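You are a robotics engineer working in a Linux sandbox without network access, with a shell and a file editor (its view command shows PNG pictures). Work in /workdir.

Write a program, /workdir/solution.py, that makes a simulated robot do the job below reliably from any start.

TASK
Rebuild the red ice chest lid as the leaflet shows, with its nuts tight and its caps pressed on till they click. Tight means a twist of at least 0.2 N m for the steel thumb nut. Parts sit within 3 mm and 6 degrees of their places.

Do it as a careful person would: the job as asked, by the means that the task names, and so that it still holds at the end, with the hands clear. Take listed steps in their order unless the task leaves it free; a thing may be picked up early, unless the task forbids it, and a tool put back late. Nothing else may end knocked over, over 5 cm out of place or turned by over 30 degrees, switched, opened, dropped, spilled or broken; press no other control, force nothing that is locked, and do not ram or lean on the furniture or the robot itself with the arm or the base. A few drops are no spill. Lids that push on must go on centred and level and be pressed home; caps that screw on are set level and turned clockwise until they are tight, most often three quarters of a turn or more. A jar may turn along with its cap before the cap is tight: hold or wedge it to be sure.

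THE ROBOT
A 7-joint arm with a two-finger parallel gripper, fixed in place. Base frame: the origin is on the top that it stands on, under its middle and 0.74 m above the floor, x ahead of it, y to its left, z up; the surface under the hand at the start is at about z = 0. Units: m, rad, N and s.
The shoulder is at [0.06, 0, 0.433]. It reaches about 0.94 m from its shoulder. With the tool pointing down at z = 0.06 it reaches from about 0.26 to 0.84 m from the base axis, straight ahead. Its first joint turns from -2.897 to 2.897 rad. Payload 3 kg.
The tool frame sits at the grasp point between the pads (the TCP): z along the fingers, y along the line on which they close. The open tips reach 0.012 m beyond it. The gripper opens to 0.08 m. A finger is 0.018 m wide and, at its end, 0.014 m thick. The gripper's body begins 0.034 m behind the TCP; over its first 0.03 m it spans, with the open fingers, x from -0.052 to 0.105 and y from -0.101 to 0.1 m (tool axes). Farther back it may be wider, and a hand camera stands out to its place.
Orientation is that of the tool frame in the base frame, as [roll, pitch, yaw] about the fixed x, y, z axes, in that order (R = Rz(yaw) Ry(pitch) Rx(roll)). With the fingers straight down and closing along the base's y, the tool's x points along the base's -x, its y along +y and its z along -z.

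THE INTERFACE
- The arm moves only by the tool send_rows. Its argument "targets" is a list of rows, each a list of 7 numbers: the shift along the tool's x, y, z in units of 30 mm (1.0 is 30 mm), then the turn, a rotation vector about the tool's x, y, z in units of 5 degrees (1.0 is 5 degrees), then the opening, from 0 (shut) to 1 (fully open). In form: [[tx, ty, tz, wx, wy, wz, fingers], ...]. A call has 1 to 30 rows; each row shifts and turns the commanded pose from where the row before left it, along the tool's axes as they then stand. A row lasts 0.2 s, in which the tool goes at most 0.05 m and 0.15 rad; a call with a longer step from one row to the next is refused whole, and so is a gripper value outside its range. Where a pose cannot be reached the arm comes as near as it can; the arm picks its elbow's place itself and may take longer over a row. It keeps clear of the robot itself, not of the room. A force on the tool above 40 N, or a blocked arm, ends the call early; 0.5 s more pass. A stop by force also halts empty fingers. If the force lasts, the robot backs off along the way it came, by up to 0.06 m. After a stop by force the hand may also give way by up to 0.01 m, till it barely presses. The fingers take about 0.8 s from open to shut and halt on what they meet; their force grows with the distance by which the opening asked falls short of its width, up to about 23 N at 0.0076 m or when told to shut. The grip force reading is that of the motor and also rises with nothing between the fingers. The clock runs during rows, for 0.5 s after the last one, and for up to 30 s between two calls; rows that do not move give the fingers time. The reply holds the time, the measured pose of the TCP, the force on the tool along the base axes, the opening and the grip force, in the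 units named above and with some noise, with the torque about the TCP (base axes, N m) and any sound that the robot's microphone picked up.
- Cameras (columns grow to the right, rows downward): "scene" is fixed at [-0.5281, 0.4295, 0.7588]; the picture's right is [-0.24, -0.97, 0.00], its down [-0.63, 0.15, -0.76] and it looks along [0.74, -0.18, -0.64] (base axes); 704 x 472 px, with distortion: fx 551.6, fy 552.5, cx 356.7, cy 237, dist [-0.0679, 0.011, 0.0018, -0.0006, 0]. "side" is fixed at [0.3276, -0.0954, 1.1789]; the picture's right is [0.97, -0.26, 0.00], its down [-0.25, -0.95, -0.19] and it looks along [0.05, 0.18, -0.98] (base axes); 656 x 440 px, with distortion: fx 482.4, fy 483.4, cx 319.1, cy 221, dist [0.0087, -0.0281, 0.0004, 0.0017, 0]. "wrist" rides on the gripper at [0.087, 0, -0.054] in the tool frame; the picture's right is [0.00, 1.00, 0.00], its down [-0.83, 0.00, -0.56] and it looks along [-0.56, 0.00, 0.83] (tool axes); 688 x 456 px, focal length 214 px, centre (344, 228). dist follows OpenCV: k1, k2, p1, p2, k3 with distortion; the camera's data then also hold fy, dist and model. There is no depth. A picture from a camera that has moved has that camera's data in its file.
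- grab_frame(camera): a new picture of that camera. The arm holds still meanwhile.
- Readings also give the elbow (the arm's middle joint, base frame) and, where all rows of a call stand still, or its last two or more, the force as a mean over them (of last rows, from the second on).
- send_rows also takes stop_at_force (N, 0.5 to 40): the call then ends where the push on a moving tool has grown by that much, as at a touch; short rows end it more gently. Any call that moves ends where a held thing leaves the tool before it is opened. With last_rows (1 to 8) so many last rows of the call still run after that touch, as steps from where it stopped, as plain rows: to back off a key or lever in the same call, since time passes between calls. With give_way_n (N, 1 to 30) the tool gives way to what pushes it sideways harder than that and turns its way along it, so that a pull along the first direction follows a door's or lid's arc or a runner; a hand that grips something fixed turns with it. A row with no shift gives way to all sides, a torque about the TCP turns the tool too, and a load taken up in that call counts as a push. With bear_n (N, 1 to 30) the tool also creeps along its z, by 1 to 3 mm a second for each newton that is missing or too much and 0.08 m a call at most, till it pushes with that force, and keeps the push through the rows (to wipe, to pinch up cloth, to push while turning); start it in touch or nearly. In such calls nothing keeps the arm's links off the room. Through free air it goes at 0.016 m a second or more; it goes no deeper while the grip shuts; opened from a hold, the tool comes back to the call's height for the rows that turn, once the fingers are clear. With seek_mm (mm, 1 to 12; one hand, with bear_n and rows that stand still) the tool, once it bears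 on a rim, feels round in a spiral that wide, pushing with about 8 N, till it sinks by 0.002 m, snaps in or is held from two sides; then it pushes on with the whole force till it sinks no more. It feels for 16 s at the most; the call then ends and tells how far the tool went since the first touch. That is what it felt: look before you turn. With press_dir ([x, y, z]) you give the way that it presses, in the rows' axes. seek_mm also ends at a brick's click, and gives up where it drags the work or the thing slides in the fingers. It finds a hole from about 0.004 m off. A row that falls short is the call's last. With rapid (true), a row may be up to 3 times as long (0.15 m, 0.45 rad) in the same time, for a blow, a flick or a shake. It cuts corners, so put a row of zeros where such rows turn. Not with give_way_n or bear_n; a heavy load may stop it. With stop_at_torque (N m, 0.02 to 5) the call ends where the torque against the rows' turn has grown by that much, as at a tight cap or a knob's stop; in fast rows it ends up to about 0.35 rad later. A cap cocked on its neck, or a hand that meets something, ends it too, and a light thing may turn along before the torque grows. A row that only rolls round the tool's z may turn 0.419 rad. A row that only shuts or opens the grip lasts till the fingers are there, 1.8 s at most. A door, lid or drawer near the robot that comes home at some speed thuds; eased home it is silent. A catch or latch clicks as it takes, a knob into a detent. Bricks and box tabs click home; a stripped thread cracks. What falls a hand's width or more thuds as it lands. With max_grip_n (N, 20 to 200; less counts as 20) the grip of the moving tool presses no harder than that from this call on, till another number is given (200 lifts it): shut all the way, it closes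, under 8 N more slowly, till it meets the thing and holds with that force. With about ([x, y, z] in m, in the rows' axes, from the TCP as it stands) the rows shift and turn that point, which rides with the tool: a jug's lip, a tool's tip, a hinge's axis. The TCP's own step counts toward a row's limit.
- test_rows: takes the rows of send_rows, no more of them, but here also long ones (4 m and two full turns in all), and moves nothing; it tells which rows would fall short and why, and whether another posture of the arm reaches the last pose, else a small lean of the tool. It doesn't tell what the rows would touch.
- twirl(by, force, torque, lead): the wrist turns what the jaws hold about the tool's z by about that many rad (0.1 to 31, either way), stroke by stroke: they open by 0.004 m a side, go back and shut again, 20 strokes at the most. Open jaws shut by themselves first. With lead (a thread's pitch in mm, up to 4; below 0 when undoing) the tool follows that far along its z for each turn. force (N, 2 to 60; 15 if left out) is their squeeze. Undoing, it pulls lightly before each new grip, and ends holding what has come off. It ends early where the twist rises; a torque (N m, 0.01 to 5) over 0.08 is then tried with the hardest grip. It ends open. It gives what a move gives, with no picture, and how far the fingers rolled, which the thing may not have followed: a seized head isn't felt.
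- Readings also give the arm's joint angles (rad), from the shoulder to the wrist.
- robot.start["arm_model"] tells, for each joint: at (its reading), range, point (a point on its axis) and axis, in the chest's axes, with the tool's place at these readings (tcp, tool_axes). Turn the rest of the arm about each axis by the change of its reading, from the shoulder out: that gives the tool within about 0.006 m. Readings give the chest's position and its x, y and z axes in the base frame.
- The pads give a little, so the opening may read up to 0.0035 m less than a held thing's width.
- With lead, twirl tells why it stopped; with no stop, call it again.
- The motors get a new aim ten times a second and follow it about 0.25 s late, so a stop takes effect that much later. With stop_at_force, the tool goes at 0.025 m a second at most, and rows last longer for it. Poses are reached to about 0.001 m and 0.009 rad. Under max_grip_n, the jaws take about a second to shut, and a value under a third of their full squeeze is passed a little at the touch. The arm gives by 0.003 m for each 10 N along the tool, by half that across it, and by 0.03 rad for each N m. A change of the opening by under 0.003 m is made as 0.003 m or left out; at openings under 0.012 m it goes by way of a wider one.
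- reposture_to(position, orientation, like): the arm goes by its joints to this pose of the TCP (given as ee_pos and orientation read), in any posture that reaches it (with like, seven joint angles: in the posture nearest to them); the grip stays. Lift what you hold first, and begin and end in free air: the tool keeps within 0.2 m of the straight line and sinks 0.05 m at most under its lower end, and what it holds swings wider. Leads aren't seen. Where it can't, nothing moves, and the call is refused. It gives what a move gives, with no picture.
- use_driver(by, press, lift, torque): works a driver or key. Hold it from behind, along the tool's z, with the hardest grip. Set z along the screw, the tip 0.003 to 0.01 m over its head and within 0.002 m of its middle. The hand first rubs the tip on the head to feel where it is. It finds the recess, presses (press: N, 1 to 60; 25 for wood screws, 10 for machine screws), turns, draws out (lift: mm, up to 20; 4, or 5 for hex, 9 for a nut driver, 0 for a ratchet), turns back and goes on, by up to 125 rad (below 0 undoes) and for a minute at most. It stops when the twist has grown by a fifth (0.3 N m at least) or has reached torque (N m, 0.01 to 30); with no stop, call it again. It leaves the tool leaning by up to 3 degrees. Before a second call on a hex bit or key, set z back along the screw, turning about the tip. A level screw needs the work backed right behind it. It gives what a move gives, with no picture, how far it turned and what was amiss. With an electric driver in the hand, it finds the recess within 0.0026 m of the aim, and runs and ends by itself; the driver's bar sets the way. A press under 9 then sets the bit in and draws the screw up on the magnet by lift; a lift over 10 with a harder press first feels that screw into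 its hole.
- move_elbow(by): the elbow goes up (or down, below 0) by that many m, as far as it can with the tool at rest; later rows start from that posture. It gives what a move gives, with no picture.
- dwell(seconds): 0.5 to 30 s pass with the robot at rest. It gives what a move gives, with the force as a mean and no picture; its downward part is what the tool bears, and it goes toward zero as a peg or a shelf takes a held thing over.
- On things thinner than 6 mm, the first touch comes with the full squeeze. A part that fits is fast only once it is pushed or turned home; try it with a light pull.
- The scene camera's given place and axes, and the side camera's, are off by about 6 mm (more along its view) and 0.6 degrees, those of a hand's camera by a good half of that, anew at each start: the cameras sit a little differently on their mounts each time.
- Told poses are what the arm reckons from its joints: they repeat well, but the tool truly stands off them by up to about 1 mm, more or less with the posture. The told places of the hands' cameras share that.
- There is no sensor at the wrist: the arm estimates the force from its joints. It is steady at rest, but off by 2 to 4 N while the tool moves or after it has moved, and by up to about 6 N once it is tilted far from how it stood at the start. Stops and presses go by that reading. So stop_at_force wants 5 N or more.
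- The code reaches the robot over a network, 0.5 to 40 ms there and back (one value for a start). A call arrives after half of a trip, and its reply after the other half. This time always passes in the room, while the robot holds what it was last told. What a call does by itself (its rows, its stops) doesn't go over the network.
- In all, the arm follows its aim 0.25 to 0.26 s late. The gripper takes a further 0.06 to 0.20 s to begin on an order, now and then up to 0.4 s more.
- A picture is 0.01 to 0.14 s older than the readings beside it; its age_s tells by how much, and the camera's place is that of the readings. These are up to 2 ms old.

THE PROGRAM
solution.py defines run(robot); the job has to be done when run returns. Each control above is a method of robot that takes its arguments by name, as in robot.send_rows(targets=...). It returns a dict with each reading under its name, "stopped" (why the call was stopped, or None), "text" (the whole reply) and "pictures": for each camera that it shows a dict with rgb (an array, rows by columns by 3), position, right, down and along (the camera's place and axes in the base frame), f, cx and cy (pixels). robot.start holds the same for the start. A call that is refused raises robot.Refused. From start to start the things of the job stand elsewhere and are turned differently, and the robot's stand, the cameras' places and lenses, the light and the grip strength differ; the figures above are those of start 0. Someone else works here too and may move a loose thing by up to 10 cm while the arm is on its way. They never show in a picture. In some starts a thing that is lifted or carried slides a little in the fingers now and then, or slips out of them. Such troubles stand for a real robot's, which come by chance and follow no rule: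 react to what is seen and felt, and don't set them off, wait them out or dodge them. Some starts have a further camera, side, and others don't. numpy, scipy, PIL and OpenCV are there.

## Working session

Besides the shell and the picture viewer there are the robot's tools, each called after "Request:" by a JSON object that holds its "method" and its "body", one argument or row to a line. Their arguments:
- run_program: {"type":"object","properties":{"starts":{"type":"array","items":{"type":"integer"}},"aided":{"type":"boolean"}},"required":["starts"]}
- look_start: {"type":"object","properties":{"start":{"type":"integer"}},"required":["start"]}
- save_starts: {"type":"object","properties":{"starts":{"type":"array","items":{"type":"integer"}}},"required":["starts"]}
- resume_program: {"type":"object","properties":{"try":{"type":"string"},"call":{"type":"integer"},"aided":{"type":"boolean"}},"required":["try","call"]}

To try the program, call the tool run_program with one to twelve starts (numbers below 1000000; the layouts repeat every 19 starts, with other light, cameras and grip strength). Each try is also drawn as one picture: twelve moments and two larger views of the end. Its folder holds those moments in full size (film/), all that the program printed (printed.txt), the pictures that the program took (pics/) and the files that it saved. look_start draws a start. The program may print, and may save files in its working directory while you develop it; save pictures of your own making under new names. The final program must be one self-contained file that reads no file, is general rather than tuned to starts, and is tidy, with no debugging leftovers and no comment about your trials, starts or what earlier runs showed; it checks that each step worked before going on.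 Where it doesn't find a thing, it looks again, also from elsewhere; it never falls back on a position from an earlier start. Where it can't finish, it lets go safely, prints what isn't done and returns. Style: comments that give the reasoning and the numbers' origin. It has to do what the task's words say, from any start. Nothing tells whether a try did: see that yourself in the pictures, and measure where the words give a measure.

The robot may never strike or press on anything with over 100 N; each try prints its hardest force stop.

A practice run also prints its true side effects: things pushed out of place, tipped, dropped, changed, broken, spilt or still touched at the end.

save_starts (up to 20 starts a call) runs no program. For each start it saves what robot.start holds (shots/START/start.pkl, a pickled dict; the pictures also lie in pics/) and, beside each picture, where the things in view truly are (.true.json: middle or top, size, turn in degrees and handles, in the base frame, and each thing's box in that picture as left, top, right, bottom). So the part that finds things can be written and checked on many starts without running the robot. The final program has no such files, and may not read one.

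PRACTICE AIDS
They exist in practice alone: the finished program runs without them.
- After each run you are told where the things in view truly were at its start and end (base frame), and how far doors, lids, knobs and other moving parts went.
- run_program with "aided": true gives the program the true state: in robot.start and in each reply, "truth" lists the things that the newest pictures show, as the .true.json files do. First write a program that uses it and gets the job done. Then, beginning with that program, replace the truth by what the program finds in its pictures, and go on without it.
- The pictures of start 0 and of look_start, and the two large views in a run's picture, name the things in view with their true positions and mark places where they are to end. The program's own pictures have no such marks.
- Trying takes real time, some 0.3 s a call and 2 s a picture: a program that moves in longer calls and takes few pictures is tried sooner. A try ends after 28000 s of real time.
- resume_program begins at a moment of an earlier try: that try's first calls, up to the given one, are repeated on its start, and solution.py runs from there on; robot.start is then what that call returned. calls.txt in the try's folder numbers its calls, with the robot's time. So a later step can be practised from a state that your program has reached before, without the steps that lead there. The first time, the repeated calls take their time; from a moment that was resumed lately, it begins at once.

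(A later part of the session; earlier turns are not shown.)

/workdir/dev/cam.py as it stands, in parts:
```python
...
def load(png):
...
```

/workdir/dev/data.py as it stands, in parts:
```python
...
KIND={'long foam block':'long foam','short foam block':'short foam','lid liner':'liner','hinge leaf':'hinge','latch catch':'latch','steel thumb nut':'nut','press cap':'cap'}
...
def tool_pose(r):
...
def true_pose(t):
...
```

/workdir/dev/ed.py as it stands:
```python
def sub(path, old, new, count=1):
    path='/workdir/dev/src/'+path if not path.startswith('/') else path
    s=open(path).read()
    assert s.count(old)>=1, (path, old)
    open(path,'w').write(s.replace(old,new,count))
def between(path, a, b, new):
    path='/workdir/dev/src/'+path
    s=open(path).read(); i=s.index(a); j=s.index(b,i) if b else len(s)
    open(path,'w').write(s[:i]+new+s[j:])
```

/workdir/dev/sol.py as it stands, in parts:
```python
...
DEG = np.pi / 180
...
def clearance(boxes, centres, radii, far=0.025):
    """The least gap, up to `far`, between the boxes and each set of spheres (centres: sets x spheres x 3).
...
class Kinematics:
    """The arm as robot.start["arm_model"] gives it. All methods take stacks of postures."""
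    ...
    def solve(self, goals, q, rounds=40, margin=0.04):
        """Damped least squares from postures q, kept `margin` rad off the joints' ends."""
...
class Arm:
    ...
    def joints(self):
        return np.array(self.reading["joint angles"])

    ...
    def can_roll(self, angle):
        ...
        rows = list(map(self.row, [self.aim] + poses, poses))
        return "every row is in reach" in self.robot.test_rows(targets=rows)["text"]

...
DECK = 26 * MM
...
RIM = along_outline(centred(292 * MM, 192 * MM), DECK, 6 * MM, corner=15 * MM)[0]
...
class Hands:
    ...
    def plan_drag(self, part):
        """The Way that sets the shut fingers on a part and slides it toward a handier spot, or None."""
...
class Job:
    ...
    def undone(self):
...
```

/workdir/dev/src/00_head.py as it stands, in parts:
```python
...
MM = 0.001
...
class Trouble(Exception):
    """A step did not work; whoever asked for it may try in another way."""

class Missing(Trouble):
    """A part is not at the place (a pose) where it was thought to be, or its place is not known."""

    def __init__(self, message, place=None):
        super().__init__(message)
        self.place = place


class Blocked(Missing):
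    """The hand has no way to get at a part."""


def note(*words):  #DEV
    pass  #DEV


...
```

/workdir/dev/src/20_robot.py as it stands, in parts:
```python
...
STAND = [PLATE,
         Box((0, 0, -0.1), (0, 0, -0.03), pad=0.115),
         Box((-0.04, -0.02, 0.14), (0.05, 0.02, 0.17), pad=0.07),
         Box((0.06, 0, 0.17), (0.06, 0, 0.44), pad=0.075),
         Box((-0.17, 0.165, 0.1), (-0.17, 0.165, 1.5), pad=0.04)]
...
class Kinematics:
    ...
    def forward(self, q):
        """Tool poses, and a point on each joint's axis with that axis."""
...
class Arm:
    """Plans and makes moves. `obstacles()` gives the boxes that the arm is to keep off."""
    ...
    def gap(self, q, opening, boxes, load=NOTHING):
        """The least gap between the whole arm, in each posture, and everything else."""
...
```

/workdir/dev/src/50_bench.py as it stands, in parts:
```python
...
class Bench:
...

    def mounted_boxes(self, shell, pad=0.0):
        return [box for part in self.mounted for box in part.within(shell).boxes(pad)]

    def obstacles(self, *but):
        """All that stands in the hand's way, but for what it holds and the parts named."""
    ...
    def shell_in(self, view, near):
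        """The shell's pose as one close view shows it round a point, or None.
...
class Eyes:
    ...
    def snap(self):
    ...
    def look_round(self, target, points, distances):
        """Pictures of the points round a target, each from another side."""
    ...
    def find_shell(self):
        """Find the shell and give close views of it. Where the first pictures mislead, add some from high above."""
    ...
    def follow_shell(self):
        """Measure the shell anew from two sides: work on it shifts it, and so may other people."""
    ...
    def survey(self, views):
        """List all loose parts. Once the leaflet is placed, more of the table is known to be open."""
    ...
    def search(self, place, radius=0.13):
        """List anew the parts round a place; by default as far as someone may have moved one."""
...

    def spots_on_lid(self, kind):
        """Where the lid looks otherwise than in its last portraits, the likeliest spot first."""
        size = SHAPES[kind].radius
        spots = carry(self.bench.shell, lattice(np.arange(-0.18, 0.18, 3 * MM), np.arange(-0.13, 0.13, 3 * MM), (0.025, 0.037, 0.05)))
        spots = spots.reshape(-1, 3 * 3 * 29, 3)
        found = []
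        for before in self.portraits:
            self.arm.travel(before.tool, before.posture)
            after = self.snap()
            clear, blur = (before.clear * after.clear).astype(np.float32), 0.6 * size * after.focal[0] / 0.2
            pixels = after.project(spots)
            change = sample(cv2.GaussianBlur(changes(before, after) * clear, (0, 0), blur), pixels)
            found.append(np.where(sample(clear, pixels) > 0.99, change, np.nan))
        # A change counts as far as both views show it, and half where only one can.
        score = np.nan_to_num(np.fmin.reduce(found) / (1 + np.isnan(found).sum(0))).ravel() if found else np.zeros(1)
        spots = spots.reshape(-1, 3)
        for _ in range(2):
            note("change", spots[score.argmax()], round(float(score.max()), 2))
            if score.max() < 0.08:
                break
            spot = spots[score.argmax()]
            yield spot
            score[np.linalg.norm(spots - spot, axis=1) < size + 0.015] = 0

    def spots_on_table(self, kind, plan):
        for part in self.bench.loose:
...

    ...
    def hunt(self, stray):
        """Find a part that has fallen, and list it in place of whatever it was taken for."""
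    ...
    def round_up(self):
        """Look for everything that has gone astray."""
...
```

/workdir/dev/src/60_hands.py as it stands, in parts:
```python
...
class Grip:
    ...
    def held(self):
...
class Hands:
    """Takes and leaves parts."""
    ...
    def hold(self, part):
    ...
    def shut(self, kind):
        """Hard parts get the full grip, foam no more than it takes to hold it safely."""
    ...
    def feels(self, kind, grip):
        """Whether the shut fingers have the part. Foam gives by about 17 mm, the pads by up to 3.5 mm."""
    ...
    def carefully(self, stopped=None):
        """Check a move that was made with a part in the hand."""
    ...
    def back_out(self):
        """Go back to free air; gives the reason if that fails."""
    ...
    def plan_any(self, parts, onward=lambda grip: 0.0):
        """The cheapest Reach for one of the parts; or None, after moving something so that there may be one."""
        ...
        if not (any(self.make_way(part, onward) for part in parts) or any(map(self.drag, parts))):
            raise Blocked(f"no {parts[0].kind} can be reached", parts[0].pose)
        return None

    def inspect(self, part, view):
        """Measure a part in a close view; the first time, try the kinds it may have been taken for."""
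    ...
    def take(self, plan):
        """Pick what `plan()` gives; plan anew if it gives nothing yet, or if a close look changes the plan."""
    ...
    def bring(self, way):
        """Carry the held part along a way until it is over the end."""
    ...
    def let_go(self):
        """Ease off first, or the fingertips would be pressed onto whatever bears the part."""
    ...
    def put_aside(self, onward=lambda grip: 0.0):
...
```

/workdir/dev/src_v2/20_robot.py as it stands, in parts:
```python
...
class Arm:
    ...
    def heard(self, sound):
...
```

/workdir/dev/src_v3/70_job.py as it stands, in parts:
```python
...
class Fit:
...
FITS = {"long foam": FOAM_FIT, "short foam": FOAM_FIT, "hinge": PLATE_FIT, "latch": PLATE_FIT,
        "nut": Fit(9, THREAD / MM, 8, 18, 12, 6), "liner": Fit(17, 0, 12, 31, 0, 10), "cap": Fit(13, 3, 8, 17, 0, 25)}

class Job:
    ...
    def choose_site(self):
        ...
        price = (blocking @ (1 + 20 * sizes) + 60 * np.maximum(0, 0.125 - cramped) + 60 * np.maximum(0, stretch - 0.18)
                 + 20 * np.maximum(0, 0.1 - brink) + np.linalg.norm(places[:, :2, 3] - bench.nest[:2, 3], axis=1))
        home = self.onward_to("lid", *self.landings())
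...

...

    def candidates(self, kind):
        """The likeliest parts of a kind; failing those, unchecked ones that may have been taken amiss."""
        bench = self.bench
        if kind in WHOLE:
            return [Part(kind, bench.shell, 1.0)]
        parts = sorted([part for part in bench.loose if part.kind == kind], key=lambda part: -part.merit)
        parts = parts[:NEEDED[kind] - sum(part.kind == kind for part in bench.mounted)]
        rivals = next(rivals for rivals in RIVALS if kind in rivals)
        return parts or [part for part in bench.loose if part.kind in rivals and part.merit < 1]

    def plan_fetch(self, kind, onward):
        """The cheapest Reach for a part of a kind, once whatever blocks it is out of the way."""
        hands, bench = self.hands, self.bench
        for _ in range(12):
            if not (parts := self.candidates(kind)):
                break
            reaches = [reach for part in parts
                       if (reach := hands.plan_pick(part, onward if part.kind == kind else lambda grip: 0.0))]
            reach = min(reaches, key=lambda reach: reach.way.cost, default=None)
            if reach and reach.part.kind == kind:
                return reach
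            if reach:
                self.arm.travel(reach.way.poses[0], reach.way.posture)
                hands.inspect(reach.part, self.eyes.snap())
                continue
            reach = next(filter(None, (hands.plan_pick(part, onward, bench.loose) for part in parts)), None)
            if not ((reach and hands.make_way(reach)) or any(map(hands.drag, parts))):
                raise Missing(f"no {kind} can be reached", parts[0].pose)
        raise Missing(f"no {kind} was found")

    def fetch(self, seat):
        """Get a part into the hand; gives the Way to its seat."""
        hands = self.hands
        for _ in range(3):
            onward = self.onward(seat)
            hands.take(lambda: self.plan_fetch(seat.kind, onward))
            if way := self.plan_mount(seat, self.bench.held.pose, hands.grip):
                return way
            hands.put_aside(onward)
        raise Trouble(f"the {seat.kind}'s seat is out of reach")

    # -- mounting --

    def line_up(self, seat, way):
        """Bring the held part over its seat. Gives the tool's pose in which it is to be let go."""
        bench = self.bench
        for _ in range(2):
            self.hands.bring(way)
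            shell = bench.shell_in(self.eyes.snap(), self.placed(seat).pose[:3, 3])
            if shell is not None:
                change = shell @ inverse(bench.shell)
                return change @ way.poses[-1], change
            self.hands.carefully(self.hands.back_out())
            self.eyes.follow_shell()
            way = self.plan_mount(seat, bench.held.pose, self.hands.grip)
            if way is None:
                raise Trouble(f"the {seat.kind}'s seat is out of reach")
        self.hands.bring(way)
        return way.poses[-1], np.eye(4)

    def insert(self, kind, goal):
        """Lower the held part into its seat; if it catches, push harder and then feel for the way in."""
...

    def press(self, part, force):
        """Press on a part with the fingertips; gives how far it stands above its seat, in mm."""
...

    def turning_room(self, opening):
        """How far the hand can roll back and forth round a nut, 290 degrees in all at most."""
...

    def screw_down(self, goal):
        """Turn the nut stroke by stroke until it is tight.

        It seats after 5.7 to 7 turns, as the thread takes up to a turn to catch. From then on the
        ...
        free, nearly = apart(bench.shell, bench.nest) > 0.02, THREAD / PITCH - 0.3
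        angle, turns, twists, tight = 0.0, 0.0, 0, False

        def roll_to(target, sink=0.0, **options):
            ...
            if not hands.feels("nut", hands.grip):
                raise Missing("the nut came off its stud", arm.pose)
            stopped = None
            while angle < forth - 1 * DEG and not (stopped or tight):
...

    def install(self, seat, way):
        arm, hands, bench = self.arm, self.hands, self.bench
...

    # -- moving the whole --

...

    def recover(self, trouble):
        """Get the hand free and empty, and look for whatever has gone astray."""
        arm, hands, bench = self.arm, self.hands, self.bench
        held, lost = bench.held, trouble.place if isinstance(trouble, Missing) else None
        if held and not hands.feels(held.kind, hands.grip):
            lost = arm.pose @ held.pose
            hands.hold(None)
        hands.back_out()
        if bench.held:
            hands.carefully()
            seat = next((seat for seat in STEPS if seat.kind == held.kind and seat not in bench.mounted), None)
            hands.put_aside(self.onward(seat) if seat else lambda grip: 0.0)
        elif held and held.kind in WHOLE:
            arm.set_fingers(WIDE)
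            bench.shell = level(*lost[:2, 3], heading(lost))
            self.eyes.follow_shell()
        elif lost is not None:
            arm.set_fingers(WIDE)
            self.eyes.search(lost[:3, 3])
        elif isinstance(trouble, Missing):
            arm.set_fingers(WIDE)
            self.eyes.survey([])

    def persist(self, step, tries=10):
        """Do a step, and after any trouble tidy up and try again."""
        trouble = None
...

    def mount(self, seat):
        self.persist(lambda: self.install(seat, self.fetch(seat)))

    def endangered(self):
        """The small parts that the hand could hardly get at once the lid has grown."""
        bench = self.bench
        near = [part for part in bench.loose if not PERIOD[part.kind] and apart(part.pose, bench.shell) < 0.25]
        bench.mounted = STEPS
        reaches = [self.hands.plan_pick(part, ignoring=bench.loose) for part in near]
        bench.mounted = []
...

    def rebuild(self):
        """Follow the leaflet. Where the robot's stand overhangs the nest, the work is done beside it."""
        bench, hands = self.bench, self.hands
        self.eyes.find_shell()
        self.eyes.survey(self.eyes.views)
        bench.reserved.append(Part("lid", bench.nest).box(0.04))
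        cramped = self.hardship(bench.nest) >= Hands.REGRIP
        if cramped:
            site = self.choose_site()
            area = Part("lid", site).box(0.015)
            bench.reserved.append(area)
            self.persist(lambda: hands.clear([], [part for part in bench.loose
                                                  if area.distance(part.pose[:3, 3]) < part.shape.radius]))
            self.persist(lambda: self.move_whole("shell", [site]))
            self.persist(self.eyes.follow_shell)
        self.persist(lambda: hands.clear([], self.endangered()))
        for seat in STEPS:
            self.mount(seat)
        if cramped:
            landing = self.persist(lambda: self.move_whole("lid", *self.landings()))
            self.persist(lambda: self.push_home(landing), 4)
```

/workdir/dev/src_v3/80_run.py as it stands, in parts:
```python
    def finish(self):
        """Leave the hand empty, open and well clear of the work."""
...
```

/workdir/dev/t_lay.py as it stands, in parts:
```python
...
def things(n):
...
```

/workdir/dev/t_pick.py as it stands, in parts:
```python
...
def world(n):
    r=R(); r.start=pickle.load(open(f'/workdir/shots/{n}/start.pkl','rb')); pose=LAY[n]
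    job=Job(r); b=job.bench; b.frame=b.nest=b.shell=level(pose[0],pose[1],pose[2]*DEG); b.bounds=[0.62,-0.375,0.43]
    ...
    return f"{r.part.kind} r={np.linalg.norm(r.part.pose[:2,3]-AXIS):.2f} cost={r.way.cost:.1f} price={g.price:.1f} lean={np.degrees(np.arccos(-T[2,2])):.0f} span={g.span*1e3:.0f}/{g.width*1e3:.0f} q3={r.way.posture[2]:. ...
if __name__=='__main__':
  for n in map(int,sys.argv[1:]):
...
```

```bash
cd /workdir/dev; python3 - <<'EOF'
from ed import sub, between
J='70_job.py'; R='80_run.py'; B='50_bench.py'; H='60_hands.py'; D='00_head.py'

between(D,'class Missing','def note','''class Missing(Trouble):
    """A part is not at the place (a pose) where it was thought to be."""

    def __init__(self, message, place):
        super().__init__(message)
        self.place = place


class Blocked(Missing):
    """The hand has no way to get at a part."""


''')

between(B,'    def spots_on_lid','    def spots_on_table','''    def spots_on_lid(self, kind):
        """Where the lid looks otherwise than in its last portraits, the likeliest spot first."""
        size, found = SHAPES[kind].radius, []
        spots = carry(self.bench.shell, lattice(np.arange(-0.18, 0.18, 3 * MM), np.arange(-0.13, 0.13, 3 * MM),
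                                                (0.025, 0.037, 0.05)))
        for before in self.portraits:
            self.arm.travel(before.tool, before.posture)
            after = self.snap()
            clear, pixels = (before.clear * after.clear).astype(np.float32), after.project(spots)[None]
            change = cv2.GaussianBlur(changes(before, after) * clear, (0, 0), 0.6 * size * after.focal[0] / 0.2)
            found.append(np.where(sample(clear, pixels) > 0.99, sample(change, pixels), np.nan)[0])
        # A change counts as far as both views show it, and half where only one can.
        score = np.nan_to_num(np.fmin.reduce(found) / (1 + np.isnan(found).sum(0))) if found else np.zeros(1)
        for _ in range(3):
            note("change", spots[score.argmax()], round(float(score.max()), 2))
            if score.max() < 0.08:
                break
            spot = spots[score.argmax()]
            yield spot
            score[np.linalg.norm(spots - spot, axis=1) < size + 0.015] = 0

''')

sub(H,'''            raise Blocked(f"no {parts[0].kind} can be reached", parts[0].pose)
''','''            self.bench.phantoms += [part for part in parts if part.merit < 1]
            raise Blocked(f"no {parts[0].kind} can be reached", parts[0].pose)
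''')

sub(J,'''"nut": Fit(9, THREAD / MM, 8, 18, 12, 6)''','''"nut": Fit(9, THREAD / MM, 8, 18, 12, 11)''')
sub(J,'20 * np.maximum(0, 0.1 - brink)','40 * np.maximum(0, 0.12 - brink)')

between(J,'    def candidates','    # -- mounting --','''    def candidates(self, kind):
        """The likeliest parts of a kind; failing those, unchecked ones that may have been taken amiss."""
        bench = self.bench
        if kind in WHOLE:
            return [Part(kind, bench.shell, 1.0)]
        likely = sorted([part for part in bench.loose if part.merit > 0.25], key=lambda part: -part.merit)
        wanted = NEEDED[kind] - sum(part.kind == kind for part in bench.mounted)
        rivals = next(rivals for rivals in RIVALS if kind in rivals)
        return ([part for part in likely if part.kind == kind][:wanted]
                or [part for part in likely if part.kind in rivals and part.merit < 1])

    def plan_fetch(self, kind, onward):
        """For Hands.take: the cheapest Reach for a part of a kind; or None, after a step toward one."""
        arm, hands, eyes = self.arm, self.hands, self.eyes
        if not self.candidates(kind):
            arm.set_fingers(WIDE)
            eyes.survey([])
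        if not self.candidates(kind):   # it may have been knocked over, or lie on the lid
            eyes.hunt(Part(kind, self.bench.shell))
        if not (parts := self.candidates(kind)):
            raise Trouble(f"no {kind} was found")
        if parts[0].kind == kind:
            return hands.plan_any(parts, onward)
        if reach := hands.plan_any(parts):
            arm.travel(reach.way.poses[0], reach.way.posture)
            hands.inspect(reach.part, eyes.snap())
        return None

    def fetch(self, seat):
        """Get a part into the hand, in a grip that serves for its seat; gives the Way there."""
        hands = self.hands
        hands.clear(lambda part: part.awry)
        for _ in range(8):
            onward = self.onward(seat)
            hands.take(lambda: self.plan_fetch(seat.kind, onward))
            if not hands.grip.rough and (way := self.plan_mount(seat, self.bench.held.pose, hands.grip)):
                return way
            hands.put_aside(onward)
        raise Trouble(f"the {seat.kind}'s seat is out of reach")

''')

between(J,'    def line_up','    def insert','''    def line_up(self, seat, way):
        """Bring the held part over its seat, and give the correction that a last picture asks for."""
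        bench, hands = self.bench, self.hands
        for again in (False, True):
            hands.bring(way)
            shell = bench.shell_in(self.eyes.snap(), self.placed(seat).pose[:3, 3])
            if shell is not None:
                return way, shell @ inverse(bench.shell)
            if again or seat.kind == "liner":   # it hides most of the shell, which was measured just before
                return way, np.eye(4)
            hands.carefully(hands.back_out())
            self.eyes.follow_shell()
            if not (way := self.plan_mount(seat, bench.held.pose, hands.grip)):
                raise Trouble(f"the {seat.kind}'s seat is out of reach")

''')

between(J,'    def press','    def turning_room','''    def press(self, part, snaps=-1):
        """Press on a part with the fingertips; gives how far it stands above its seat, in mm.

        It is pressed harder once more if it stands high, or if no more than `snaps` have been heard.
        """
        arm, fit = self.arm, FITS[part.kind]
        top = carry(part.pose, [(0, 0, fit.face * MM)])[0]
        lowest = carry(arm.aim, [(-FINGER * np.clip(arm.aim[2, 0] / 0.1, -1, 1), 0, TIP)])[0]
        room = max(part.shape.height, fit.touch * MM) + (fit.entered + 3 - fit.face) * MM
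        clear = shift(z=top[2] + room - lowest[2]) @ arm.aim
        # As near the middle of the face as the robot's stand allows.
        starts = np.array([shift(*(top - lowest)[:2] * share) @ clear for share in (1, 0.75, 0.5, 0.25, 0)])
        start = starts[np.argmax(np.append(arm.hand_gap(starts[:-1], fit.fingers * MM, []) > 0, True))]
        goal = shift(z=-room) @ start
        arm.move(clear)
        arm.set_fingers(fit.fingers * MM)
        arm.move(start)
        for force in (fit.force, 1.4 * fit.force):
            # The arm gives by 0.3 mm for each newton, so the rows have to aim that much deeper.
            arm.move(shift(z=-(0.4 * force - 0.4) * MM) @ goal, step=0.002, stop_at_force=force)
            height = (arm.pose[2, 3] - goal[2, 3]) / MM
            note("pressed", (arm.pose[:3, 3] - goal[:3, 3]) / MM)
            if height < 1.8 and arm.snaps > snaps:
                break
        arm.move(start, clear)
        arm.set_fingers(self.hands.grip.width + 8 * MM)
        return height

''')

sub(J,'''    def screw_down(self, goal):
        """Turn the nut stroke by stroke until it is tight.
''','''    def screw_down(self, goal, way_left):
        """Turn a nut, which has `way_left` to its seat, stroke by stroke until it is tight.
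''')
sub(J,'''        angle, turns, twists, tight = 0.0, 0.0, 0, False
''','''        angle, turns, twists, tight = 0.0, (THREAD - way_left) / PITCH, 0, False
''')
sub(J,'''                raise Missing("the nut came off its stud", arm.pose)
''','''                bench.strays.append(Part("nut", shift(*arm.pose[:3, 3])))
                raise Trouble("the nut came off its stud")
''')

between(J,'    def install','    # -- moving the whole','''    def confirm(self, seat):
        """Count a part as mounted if pictures show it so. Nuts and caps have been felt and heard."""
        bench, eyes = self.bench, self.eyes
        bench.mounted.append(seat)
        self.arm.set_fingers(WIDE)
        views = self.persist(eyes.follow_shell, 2)
        spot = self.placed(seat).middle
        if PERIOD[seat.kind] and not (self.is_seated(seat, views)
                                      or self.is_seated(seat, eyes.look_round(spot, spot[None], (0.12, 0.12)))):
            bench.mounted.remove(seat)
            bench.strays.append(self.placed(seat))
            raise Trouble(f"the {seat.kind} does not show in its seat")
        eyes.portraits = views

    def install(self, seat, way):
        arm, hands, snaps = self.arm, self.hands, self.arm.snaps
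        way, change = self.line_up(seat, way)
        goal, part = change @ way.poses[-1], self.placed(seat).within(change)
        self.insert(seat.kind, goal)
        part.pose[:2, 3] += (arm.pose[:2, 3] - goal[:2, 3]) * (apart(arm.pose, goal) > 1.5 * MM)
        if seat.kind == "nut":
            start = arm.aim
            self.screw_down(goal, THREAD)
            if 1.8 < (height := self.press(part)) < 8:
                arm.move(start)
                self.screw_down(goal, min(height * MM, THREAD))
                height = self.press(part)
        else:
            hands.let_go()
            height = self.press(part, snaps if seat.kind == "cap" else -1)
        hands.back_out()
        if not (arm.snaps > snaps or abs(height) < 1.8 if seat.kind == "cap" else abs(height) < 3):
            self.bench.strays.append(part)
            raise Trouble(f"the {seat.kind} stands {height:.0f} mm off its seat")

    def fell_into(self, seat):
        """Whether a part that was found after some trouble lies in the seat after all."""
        pose = self.placed(seat).pose
        for part in self.bench.loose if PERIOD[seat.kind] else ():
            if part.kind == seat.kind and min(differ(part.pose @ turn(z=k * PERIOD[seat.kind]), pose) for k in (0, 1)) < 7 * MM:
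                self.bench.loose.remove(part)
                return True
        return False

''')

between(J,'    def recover','    def persist','''    def recover(self, trouble):
        """Get the hand free and empty, and look for whatever has gone astray."""
        arm, hands, bench, eyes = self.arm, self.hands, self.bench, self.eyes
        if held := bench.held:
            hands.shut(held.kind)
            if not hands.feels(held.kind, hands.grip):
                hands.hold(None)
                fallen = held.within(arm.pose)
                if held.kind in WHOLE:
                    bench.shell = level(*fallen.pose[:2, 3], heading(fallen.pose))
                else:
                    bench.strays.append(fallen)
        hands.back_out()
        if bench.held:
            hands.carefully()
            seat = next((seat for seat in STEPS if seat.kind == held.kind and seat not in bench.mounted), None)
            hands.put_aside(self.onward(seat) if seat else lambda grip: 0.0)
        arm.set_fingers(WIDE)
        eyes.round_up()
        if isinstance(trouble, Missing):
            eyes.search(trouble.place)
        if held:
            eyes.follow_shell()

''')

between(J,'    def mount','    def endangered','''    def mount(self, seat):
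        def step():
            if seat not in self.bench.mounted:
                if not self.fell_into(seat):
                    self.install(seat, self.fetch(seat))
                self.confirm(seat)
        self.persist(step)

''')

between(J,'    def rebuild','    def finish','''    def rebuild(self):
        """Follow the leaflet. Where the robot's stand overhangs the nest, the work is done beside it."""
        bench, hands, eyes = self.bench, self.hands, self.eyes
        eyes.survey(eyes.find_shell())
        eyes.portraits = self.persist(eyes.follow_shell)
        bench.reserved.append(Part("lid", bench.nest).box(0.04))
        cramped = self.hardship(bench.nest) >= Hands.REGRIP
        if cramped:
            site = self.choose_site()
            area = Part("lid", site).box(0.015)
            bench.reserved.append(area)
            self.persist(lambda: self.vacate(area))
            self.persist(lambda: self.move_whole("shell", [site]))
            eyes.portraits = self.persist(eyes.follow_shell)
        self.persist(lambda: hands.clear(self.endangered().__contains__))
        for seat in STEPS:
            self.mount(seat)
        if cramped:
            landing = self.persist(lambda: self.move_whole("lid", *self.landings()))
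            self.persist(lambda: self.push_home(landing), 4)

''')
sub(J,'''    def endangered''','''    def vacate(self, area):
        """Move all parts off an area."""
        def inside(part):
            return part.awry or area.distance(part.spheres[:, :3]).min() < 4 * MM
        self.hands.clear(inside)

    def endangered''')
EOF
cd /workdir; bash dev/build.sh; python3 -m pyflakes solution.py 2>&1 | head; python3 -c "import solution"
```

```text
python3.13: No module named pyflakesTraceback (most recent call last):
  File "<stdin>", line 233, in <module>
  File "/workdir/dev/ed.py", line 8, in between
    s=open(path).read(); i=s.index(a); j=s.index(b,i) if b else len(s)
                                         ~~~~~~~^^^^^
ValueError: substring not found
```

```bash
cd /workdir/dev; head -5 src/80_run.py; python3 - <<'EOF'
from ed import sub, between
J='70_job.py'
between(J,'    def rebuild',None,'''    def rebuild(self):
        """Follow the leaflet. Where the robot's stand overhangs the nest, the work is done beside it."""
        bench, hands, eyes = self.bench, self.hands, self.eyes
        eyes.survey(eyes.find_shell())
        eyes.portraits = self.persist(eyes.follow_shell)
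        bench.reserved.append(Part("lid", bench.nest).box(0.04))
        cramped = self.hardship(bench.nest) >= Hands.REGRIP
        if cramped:
            site = self.choose_site()
            area = Part("lid", site).box(0.015)
            bench.reserved.append(area)
            self.persist(lambda: self.vacate(area))
            self.persist(lambda: self.move_whole("shell", [site]))
            eyes.portraits = self.persist(eyes.follow_shell)
        self.persist(lambda: hands.clear(self.endangered().__contains__))
        for seat in STEPS:
            self.mount(seat)
        if cramped:
            landing = self.persist(lambda: self.move_whole("lid", *self.landings()))
            self.persist(lambda: self.push_home(landing), 4)

''')
sub(J,'''    def endangered''','''    def vacate(self, area):
        """Move all parts off an area."""
        def inside(part):
            return part.awry or area.distance(part.spheres[:, :3]).min() < 4 * MM
        self.hands.clear(inside)

    def endangered''')
EOF
cd /workdir; bash dev/build.sh; python3 -c "import solution"; cat dev/data.py
```

```text
    def finish(self):
        """Leave the hand empty, open and well clear of the work."""
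        arm, hands, bench = self.arm, self.hands, self.bench
        hands.back_out()
        if bench.held and hands.feels(bench.held.kind, hands.grip):
import sys,pickle,glob,time; sys.path.insert(0,'/workdir/dev')
from sol import *
from cam import save,load
np.set_printoptions(suppress=True,precision=2,linewidth=170)
KIND={'long foam block':'long foam','short foam block':'short foam','lid liner':'liner','hinge leaf':'hinge','latch catch':'latch','steel thumb nut':'nut','press cap':'cap'}
def survey(run):
    d=pickle.load(open(run+'/survey.pkl','rb')); V=[]; T={}
    for p,tr,op,pose in d['log']:
        lens=Camera(p); lens.pose=d['lens']; V.append(View(p,d['mount'],past_hand(lens,op),0))
        for t in tr or []: T[(t['name'],tuple(np.round(t['centre'],2)))]=t
    d['views']=V; d['truth']=list(T.values())
    b=Bench(); b.settle(d['shell'],V,np.log(d['deck'][0]/d['deck'][1])); d['bench']=b
    return d
def tool_pose(r):
    T=shift(*r['ee_pos']); T[:3,:3]=Rotation.from_euler('xyz',r['orientation']).as_matrix(); return T
class Run:
    def __init__(s,name):
        s.dir='/workdir/runs/'+name; s.name=name; s.d=pickle.load(open(s.dir+'/state.pkl','rb')); s.pics=s.d['pics']
        s.files=sorted(glob.glob(s.dir+'/pics/*_wrist.png'),key=lambda f:int(f.split('/')[-1].split('_')[0]))[1:]
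        s.mount=s.d['mount']; s.deck=s.d['deck']
    def view(s,k,held=()):
        p=load(s.files[k]); lens=Camera(p); lens.pose=s.d['lens']
        return View(p,s.mount,past_hand(lens,s.pics[k]['reading']['opening']),0)
    def tool(s,k): return tool_pose(s.pics[k]['reading'])
    def truth(s,k): return [t for t in s.pics[k]['truth'] or [] if t['name'] in KIND]
def true_pose(t):
    kind=KIND[t['name']]; b=Part(kind,np.eye(4)).box()
    return shift(*t['centre'][:2],t['foot_top_z'][0])@turn(z=t['yaw']*DEG)@shift(-b.frame[0,3],-b.frame[1,3],0)
```

```bash
cd /workdir/dev; cat > t_dry.py <<'EOF'
"""Planner-level dry run: a kinematic robot and perfect sight."""
from t_lay import *
from t_pick import LEAF, desc
import sol, traceback, types
T0=time.process_time()
def log(*w): print(f"[{time.process_time()-T0:4.0f}s]",*w,flush=True)
class Fake:
    class Refused(Exception): pass
    def __init__(s,n):
        s.start=pickle.load(open(f'/workdir/shots/{n}/start.pkl','rb')); s.k=Kinematics(s.start); s.q=np.array(s.start['joint angles']); s.aim=tool_pose(s.start); s.op=0.08; s.calls=0
    def reply(s,stopped=None,text=''):
        s.calls+=1
        return {'ee_pos':s.aim[:3,3].tolist(),'orientation':Rotation.from_matrix(s.aim[:3,:3]).as_euler('xyz').tolist(),'joint angles':s.q.tolist(),'opening':s.op,'stopped':stopped,'text':text}
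    def send_rows(s,targets,**k):
        for r in targets:
            g=s.aim@shift(*np.array(r[:3])*0.03)@turn(*np.array(r[3:6])*5*DEG)
            q,ok=s.k.solve(g[None],s.q[None],20,0.0)
            if not ok[0]:
                log('   row out of reach',g[:3,3]); return s.reply(None,'out of reach')
            s.q,s.aim=q[0],g
            s.op=r[6]*0.08 if r[6]>0 else s.width
        return s.reply()
    width=0.0
    def reposture_to(s,position,orientation,like):
        s.aim=tool_pose(dict(ee_pos=position,orientation=orientation)); s.q=np.array(like); return s.reply()
    def test_rows(s,targets): return {'text':'every row is in reach'}
def dry(n,seed=None):
    r=Fake(n); job=Job(r); b,e,h,a=job.bench,job.eyes,job.hands,job.arm; pose=LAY[n]
    def loc(p): return f"({', '.join(f'{v:.3f}' for v in (inverse(b.frame)@p)[:2,3])}, {heading(inverse(b.frame)@p)/DEG:.0f})"
    def find_shell():
        b.frame=b.nest=b.shell=level(pose[0],pose[1],pose[2]*DEG); b.bounds=[0.62,-0.375,0.43]
        x,y,an=LEAF.get(n,(0,0.332,0)); b.leaflet=b.frame@level(x,y,an*DEG)@shift(y=-0.0965)
        b.loose=[Part(KIND[t['name']],true_pose(t),1) for t in things(n) if t['name'] in KIND]
        for kind,need in NEEDED.items():
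            have=sum(p.kind==kind for p in b.loose)
            if have<need: log('   not in the start pictures:',kind,need-have)
        X,Y=np.meshgrid(b.LINE,b.LINE); b.wood=(X<0.62)&(X>-0.8)&(Y>-0.375)&(Y<0.43)
        for p in b.loose+[Part('shell',b.shell)]:
            P=carry(b.frame,np.stack([X,Y,0*X+0.002],-1)); b.wood&=p.box(0.005).distance(P)>0
        return []
    e.find_shell=find_shell; e.survey=lambda v:None; e.snap=lambda:types.SimpleNamespace(tool=a.aim,posture=a.joints)
    def follow():
        v=e.look_round((*b.shell[:2,3],DECK),carry(b.shell,RIM[::4,0]),(0.17,0.22))
        if len(v)<2: log('   follow_shell views',len(v))
        return v
    e.follow_shell=follow; e.search=lambda *k:None; e.hunt=lambda s:None
    b.shell_in=lambda v,n:b.shell; h.has_moved=lambda p:False; job.is_seated=lambda *k:True; job.shell_turned=lambda s:True
    h.inspect=lambda p,v:None
    pick,shut,set_down,drag,mount=h.pick,h.shut,h.set_down,h.drag,job.mount
    def pick2(reach):
        r.width=reach.grip.width
        if reach.way.cost>3 or h.depth: log('  '*h.depth,'  pick',desc(reach),loc(reach.part.pose))
        return pick(reach)
    def set_down2(way,part): log('  '*h.depth,'  set down',part.kind,loc(part.pose)); set_down(way,part)
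    def drag2(part):
        way=h.plan_drag(part) if PERIOD[part.kind] and part.kind not in WHOLE else None
        log('   drag',part.kind,loc(part.pose),way and (inverse(b.frame)[:3,:3]@(way.poses[3]-way.poses[1])[:3,3]).round(3))
        if way: part.pose=shift(*(way.poses[3]-way.poses[1])[:3,3]*(0.22 if 'foam' in part.kind else 0.8))@part.pose
        return bool(way)
    def mount2(seat):
        if not job.candidates(seat.kind): b.mounted.append(seat); return
        mount(seat)
    def press(part,snaps=-1): a.set_fingers(h.grip.width+0.008); return 0
    def screw(goal,left): h.hold(None)
    def push(landing): log('   push',(inverse(b.nest)@landing)[:3,3]*1e3); b.shell=b.nest
    h.pick,h.set_down,h.drag,job.mount,job.press,job.screw_down,job.push_home=pick2,set_down2,drag2,mount2,press,screw,push
    sol.say=lambda *w:log('  !!',*w)
    sol.note=lambda *w: log('   #',*w) if w[0]=='site' or isinstance(w[0],Trouble) else None
    log('layout',n)
    try: job.rebuild(); log('DONE',n,r.calls)
    except Trouble as t: log('FAILED',n,t,job.undone())
    except Exception: traceback.print_exc()
    return job
if __name__=='__main__':
    for n in map(int,sys.argv[1:]): dry(n)
EOF
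export OMP_NUM_THREADS=1 OPENBLAS_NUM_THREADS=1; (timeout 560 python3 t_dry.py 3 2 13 0 1 > /tmp/dry_a.txt 2>&1 & timeout 560 python3 t_dry.py 5 6 7 4 8 > /tmp/dry_b.txt 2>&1; wait); cat /tmp/dry_a.txt /tmp/dry_b.txt
```

```text
[   0s] layout 3
[   2s]    # site [ 0.42 -0.05] -90.00000000000001
[   7s]      pick cap r=0.34 cost=0.1 price=0.0 lean=0 span=18/18 q3=0.0 q5=0.0 q6=-0.1 (0.345, -0.096, -69)
[   7s]      set down cap (0.360, -0.265, -90)
[   8s]      pick hinge r=0.37 cost=0.1 price=0.0 lean=0 span=50/50 q3=0.0 q5=0.0 q6=-0.0 (0.330, -0.018, 52)
[   8s]      set down hinge (0.420, 0.155, 60)
[   9s]      pick hinge r=0.45 cost=0.1 price=0.0 lean=0 span=50/50 q3=0.0 q5=0.0 q6=0.1 (0.454, -0.060, 23)
[   9s]      set down hinge (0.450, -0.265, 0)
[   9s]      pick cap r=0.25 cost=0.8 price=0.0 lean=0 span=18/18 q3=0.1 q5=-2.0 q6=0.0 (0.294, -0.188, 111)
[  10s]      set down cap (0.360, -0.325, -30)
[  14s]      pick long foam r=0.44 cost=0.2 price=0.0 lean=0 span=41/41 q3=0.0 q5=0.0 q6=0.1 (0.041, 0.176, -43)
[  14s]      set down long foam (0.480, 0.245, -90)
[  15s]      pick short foam r=0.46 cost=0.8 price=0.6 lean=0 span=64/64 q3=0.0 q5=0.0 q6=0.2 (0.148, 0.185, -108)
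[  16s]      set down short foam (-0.360, -0.265, -90)
[  19s]    set down shell (0.420, -0.055, -90)
[  38s]    pick liner r=0.40 cost=5.5 price=2.6 lean=43 span=17/17 q3=0.8 q5=-0.2 q6=0.9 (-0.294, -0.060, 84)
[  40s]   !! no free way for the arm; trying again
[  41s]    set down liner (0.450, 0.245, 150)
[  42s]   !! no free way for the arm; trying again
[  43s]    set down liner (0.450, 0.245, 180)
[  43s]   !! no free way for the arm; trying again
[  44s]    set down liner (0.450, 0.245, -150)
[  45s]   !! no free way for the arm; trying again
[  46s]    set down liner (0.450, 0.245, 150)
[  47s]   !! no free way for the arm; trying again
[  48s]    set down liner (0.450, 0.245, 180)
[  48s]   !! no free way for the arm; trying again
[  49s]    set down liner (0.450, 0.245, -150)
[  50s]   !! no free way for the arm; trying again
[  52s]    set down liner (0.450, 0.245, 150)
[  52s]   !! no free way for the arm; trying again
[  53s]    set down liner (0.450, 0.245, 180)
[  54s]   !! no free way for the arm; trying again
[  55s]    set down liner (0.450, 0.245, -150)
[  55s]   !! no free way for the arm; trying again
[  55s] FAILED 3 no free way for the arm ['liner', 'cap', 'cap', 'cap', 'cap', 'the lid back in its nest']
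[  55s] layout 2
[  69s]    drag hinge (0.286, 0.360, -170) [ 0.02 -0.09  0.  ]
[  71s]    drag hinge (0.305, 0.291, -170) [-0.   -0.09  0.  ]
[  90s] DONE 2 266
[  90s] layout 13
[  94s]    pick long foam r=0.49 cost=3.2 price=2.0 lean=0 span=73/41 q3=-0.0 q5=0.0 q6=0.2 (-0.019, 0.173, 78)
[ 100s]    pick long foam r=0.58 cost=3.2 price=2.0 lean=0 span=73/41 q3=0.0 q5=0.0 q6=0.4 (0.112, 0.175, 77)
[ 105s]    drag hinge (0.305, 0.317, 103) [ 0.04 -0.04  0.  ]
[ 106s]    pick hinge r=0.83 cost=5.9 price=4.4 lean=15 span=60/50 q3=-0.0 q5=-0.0 q6=0.5 (0.339, 0.283, 103)
[ 108s]    pick latch r=0.82 cost=3.3 price=1.8 lean=30 span=52/52 q3=-0.4 q5=-0.2 q6=0.5 (0.435, 0.109, -115)
[ 126s] DONE 13 275
[ 126s] layout 0
[ 130s]    pick long foam r=0.45 cost=5.0 price=3.5 lean=20 span=73/41 q3=0.5 q5=0.3 q6=0.3 (-0.026, 0.171, 80)
[ 134s]    pick long foam r=0.53 cost=5.3 price=3.8 lean=20 span=73/41 q3=0.3 q5=0.2 q6=0.6 (0.147, 0.181, 79)
[ 143s]   !! no free way for the arm; trying again
[ 145s]    set down liner (0.180, -0.295, 0)
[ 146s]   !! no free way for the arm; trying again
[ 147s]    set down liner (0.180, -0.295, 180)
[ 148s]   !! no free way for the arm; trying again
[ 150s]    set down liner (0.180, -0.295, 0)
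[ 151s]   !! no free way for the arm; trying again
[ 153s]    set down liner (0.180, -0.295, 180)
[ 154s]   !! no free way for the arm; trying again
[ 156s]    set down liner (0.180, -0.295, 0)
[ 156s]   !! no free way for the arm; trying again
[ 158s]    set down liner (0.180, -0.295, 180)
[ 159s]   !! no free way for the arm; trying again
[ 161s]    set down liner (0.180, -0.295, 0)
[ 162s]   !! no free way for the arm; trying again
[ 164s]    set down liner (0.180, -0.295, 180)
[ 165s]   !! no free way for the arm; trying again
[ 167s]    set down liner (0.180, -0.295, 0)
[ 168s]   !! no free way for the arm; trying again
[ 168s] FAILED 0 no free way for the arm ['liner', 'cap', 'cap', 'cap', 'cap']
[ 168s] layout 1
[ 178s]    drag long foam (-0.050, 0.195, 80) [-0.1  -0.06  0.  ]
[ 178s]    pick long foam r=0.60 cost=3.2 price=2.3 lean=0 span=73/41 q3=0.0 q5=0.0 q6=0.4 (-0.073, 0.182, 80)
[ 190s]    pick nut r=0.20 cost=5.6 price=3.2 lean=0 span=64/24 q3=-0.1 q5=2.4 q6=0.1 (0.237, -0.084, -55)
[ 192s]    pick nut r=0.13 cost=10.9 price=2.1 lean=43 span=24/24 q3=-0.1 q5=-0.2 q6=0.6 (0.218, -0.195, -73)
[ 194s]    set down nut (0.030, -0.205, -60)
[ 209s] DONE 1 284
[   0s] layout 5
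[   2s]    # site [0.42 0.16] 89.99999999999999
[   7s]      pick cap r=0.51 cost=0.1 price=0.0 lean=0 span=18/18 q3=-0.0 q5=-0.0 q6=0.3 (0.337, 0.193, 49)
[   8s]      set down cap (0.270, 0.065, 60)
[   8s]      pick nut r=0.38 cost=0.0 price=0.0 lean=0 span=24/24 q3=-0.0 q5=-0.0 q6=0.0 (0.316, 0.032, -116)
[   9s]      set down nut (0.330, -0.115, -150)
[  14s]      pick long foam r=0.37 cost=0.5 price=0.0 lean=0 span=41/41 q3=-0.0 q5=0.0 q6=0.0 (-0.038, 0.146, 103)
[  14s]      set down long foam (0.360, -0.205, 0)
[  14s]      pick short foam r=0.25 cost=0.8 price=0.0 lean=0 span=41/41 q3=0.1 q5=-2.0 q6=0.0 (0.214, -0.040, -163)
[  15s]      set down short foam (0.450, -0.175, 60)
[  15s]    pick shell r=0.22 cost=4.4 price=1.8 lean=30 span=16/16 q3=0.1 q5=0.1 q6=0.5 (0.000, 0.000, 0)
[  16s]    set down shell (0.420, 0.155, 90)
[  25s]    drag long foam (0.080, 0.186, 86) [ 0.06 -0.1   0.  ]
[  35s]    pick nut r=0.12 cost=10.7 price=2.1 lean=43 span=24/24 q3=-0.1 q5=-0.1 q6=0.6 (0.151, -0.177, -42)
[  36s]    set down nut (0.330, -0.145, -60)
[  52s]    set down lid (0.026, 0.026, 0)
[  53s]    push [26. 26.  9.]
[  53s] DONE 5 370
[  53s] layout 6
[  56s]    # site [ 0.45 -0.11] -90.00000000000001
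[  60s]      pick cap r=0.29 cost=0.6 price=0.0 lean=0 span=18/18 q3=0.0 q5=0.0 q6=-0.2 (0.325, -0.030, -145)
[  60s]      set down cap (0.390, 0.095, -150)
[  61s]      pick nut r=0.29 cost=0.5 price=0.0 lean=0 span=24/24 q3=0.0 q5=0.0 q6=-0.2 (0.369, -0.121, 34)
[  61s]      set down nut (0.390, -0.325, 0)
[  62s]    set down shell (0.450, -0.115, -90)
[  80s]    pick nut r=0.18 cost=10.3 price=2.1 lean=43 span=24/24 q3=-0.0 q5=-0.0 q6=0.8 (0.210, -0.067, 82)
[  81s]    set down nut (0.270, 0.095, 90)
[  92s]    set down lid (-0.016, 0.016, 0)
[  93s]    push [-16.  16.   9.]
[  93s] DONE 6 361
[  93s] layout 7
[  95s]    # site [0.42 0.13] 90.0
[  99s]      pick cap r=0.40 cost=0.1 price=0.0 lean=0 span=18/18 q3=-0.0 q5=0.0 q6=0.0 (0.317, 0.026, 27)
[  99s]      set down cap (0.270, 0.035, 30)
[ 100s]      pick nut r=0.50 cost=0.0 price=0.0 lean=0 span=24/24 q3=-0.0 q5=0.0 q6=0.2 (0.369, 0.126, 159)
[ 100s]      set down nut (0.270, 0.125, 180)
[ 101s]      pick hinge r=0.48 cost=0.1 price=0.0 lean=0 span=50/50 q3=-0.0 q5=0.0 q6=0.2 (0.399, 0.043, 26)
[ 101s]      set down hinge (0.450, -0.145, 0)
[ 101s]      pick latch r=0.54 cost=2.1 price=1.4 lean=15 span=52/52 q3=0.3 q5=0.2 q6=0.3 (0.266, 0.268, 53)
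[ 102s]      set down latch (0.360, 0.335, 0)
[ 104s]    set down shell (0.420, 0.125, 90)
[ 136s]    pick cap r=0.16 cost=3.1 price=2.1 lean=43 span=18/18 q3=-0.1 q5=-0.1 q6=0.7 (0.133, -0.271, 89)
[ 137s]    set down lid (0.016, 0.016, 0)
[ 138s]    push [16. 16.  9.]
[ 138s] DONE 7 365
[ 138s] layout 4
[ 161s]    pick nut r=0.15 cost=10.8 price=2.1 lean=43 span=24/24 q3=-0.0 q5=-0.0 q6=0.7 (0.345, -0.114, -137)
[ 162s]    set down nut (0.390, 0.035, -150)
[ 182s] DONE 4 285
[ 182s] layout 8
[ 191s]    pick long foam r=0.48 cost=3.4 price=2.3 lean=0 span=73/41 q3=-0.0 q5=0.0 q6=0.2 (0.001, 0.181, 73)
[ 212s] DONE 8 276
```

```bash
cd /workdir/dev; export OMP_NUM_THREADS=1 OPENBLAS_NUM_THREADS=1; cat > /tmp/dbg.py <<'EOF'
import sys; sys.path.insert(0,'/workdir/dev')
from t_dry import *
route=Arm.route
def route2(self,goal):
    try: return route(self,goal)
    except Trouble:
        boxes=self.obstacles(); ends=np.array([self.joints,goal]); print(ends); P=self.kinematics.forward(ends)[0]; print(P[:,:3,3], [heading(p)/DEG for p in P])
        print('gap',self.gap(ends,self.opening,boxes,self.load)*1e3, 'load',len(self.load))
        for k,bx in enumerate(boxes+STAND):
            g=clearance([bx],carry(P,self.load[:,:3]),self.load[:,3]) if len(self.load) else 0
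            if np.min(g)<0.02: print(k,bx.frame[:3,3],bx.half,g*1e3)
        traceback.print_stack(limit=6); raise SystemExit
Arm.route=route2
dry(int(sys.argv[1]))
EOF
(python3 /tmp/dbg.py 0 > /tmp/a.txt 2>&1 & python3 /tmp/dbg.py 3 > /tmp/b.txt 2>&1; wait); tail -32 /tmp/a.txt; tail -32 /tmp/b.txt
```

```text
[   0s] layout 0
[   4s]    pick long foam r=0.45 cost=5.0 price=3.5 lean=20 span=73/41 q3=0.5 q5=0.3 q6=0.3 (-0.026, 0.171, 80)
[   9s]    pick long foam r=0.53 cost=5.3 price=3.8 lean=20 span=73/41 q3=0.3 q5=0.2 q6=0.6 (0.147, 0.181, 79)
  File "/workdir/dev/sol.py", line 2572, in step
    self.install(seat, self.fetch(seat))
  File "/workdir/dev/sol.py", line 2466, in install
    way, change = self.line_up(seat, way)
  File "/workdir/dev/sol.py", line 2301, in line_up
    hands.bring(way)
  File "/workdir/dev/sol.py", line 1940, in bring
    self.arm.travel(way.poses[0], way.posture)
  File "/workdir/dev/sol.py", line 477, in travel
    for stop in self.route(posture):
  File "/tmp/dbg.py", line 12, in route2
    traceback.print_stack(limit=6); raise SystemExit
[[ 1.57  0.52  0.09  2.61 -1.16  0.05 -1.68]
 [ 0.69  0.4   0.02  2.71 -0.17  0.04 -2.26]]
[[-0.05  0.34  0.08]
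 [ 0.34  0.26  0.1 ]] [np.float64(76.99968871869197), np.float64(-6.61111764927193e-07)]
gap [12. 25.] load 315
1 [-0.34  0.65  0.09] [0.26 0.15 0.11] [19.68 25.  ]
41 [-0.03  0.04  0.09] [0.17 0.17 0.01] [12. 25.]
[   2s]    # site [ 0.42 -0.05] -90.00000000000001
[   7s]      pick cap r=0.34 cost=0.1 price=0.0 lean=0 span=18/18 q3=0.0 q5=0.0 q6=-0.1 (0.345, -0.096, -69)
[   7s]      set down cap (0.360, -0.265, -90)
[   8s]      pick hinge r=0.37 cost=0.1 price=0.0 lean=0 span=50/50 q3=0.0 q5=0.0 q6=-0.0 (0.330, -0.018, 52)
[   8s]      set down hinge (0.420, 0.155, 60)
[   9s]      pick hinge r=0.45 cost=0.1 price=0.0 lean=0 span=50/50 q3=0.0 q5=0.0 q6=0.1 (0.454, -0.060, 23)
[   9s]      set down hinge (0.450, -0.265, 0)
[  10s]      pick cap r=0.25 cost=0.8 price=0.0 lean=0 span=18/18 q3=0.1 q5=-2.0 q6=0.0 (0.294, -0.188, 111)
[  10s]      set down cap (0.360, -0.325, -30)
[  15s]      pick long foam r=0.44 cost=0.2 price=0.0 lean=0 span=41/41 q3=0.0 q5=0.0 q6=0.1 (0.041, 0.176, -43)
[  16s]      set down long foam (0.480, 0.245, -90)
[  17s]      pick short foam r=0.46 cost=0.8 price=0.6 lean=0 span=64/64 q3=0.0 q5=0.0 q6=0.2 (0.148, 0.185, -108)
[  18s]      set down short foam (-0.360, -0.265, -90)
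[  21s]    set down shell (0.420, -0.055, -90)
[  39s]    pick liner r=0.40 cost=5.5 price=2.6 lean=43 span=17/17 q3=0.8 q5=-0.2 q6=0.9 (-0.294, -0.060, 84)
  File "/workdir/dev/sol.py", line 2572, in step
    self.install(seat, self.fetch(seat))
  File "/workdir/dev/sol.py", line 2466, in install
    way, change = self.line_up(seat, way)
  File "/workdir/dev/sol.py", line 2301, in line_up
    hands.bring(way)
  File "/workdir/dev/sol.py", line 1940, in bring
    self.arm.travel(way.poses[0], way.posture)
  File "/workdir/dev/sol.py", line 477, in travel
    for stop in self.route(posture):
  File "/tmp/dbg.py", line 12, in route2
    traceback.print_stack(limit=6); raise SystemExit
[[ 1.43  0.93  0.8   2.31 -0.22  0.73  0.93]
 [ 1.13  0.64 -0.39  2.22 -0.38  0.9  -0.5 ]]
[[-0.28  0.21  0.08]
 [ 0.43  0.22  0.11]] [np.float64(-96.00003035483782), np.float64(-90.00000081173913)]
gap [10.5 25. ] load 315
```

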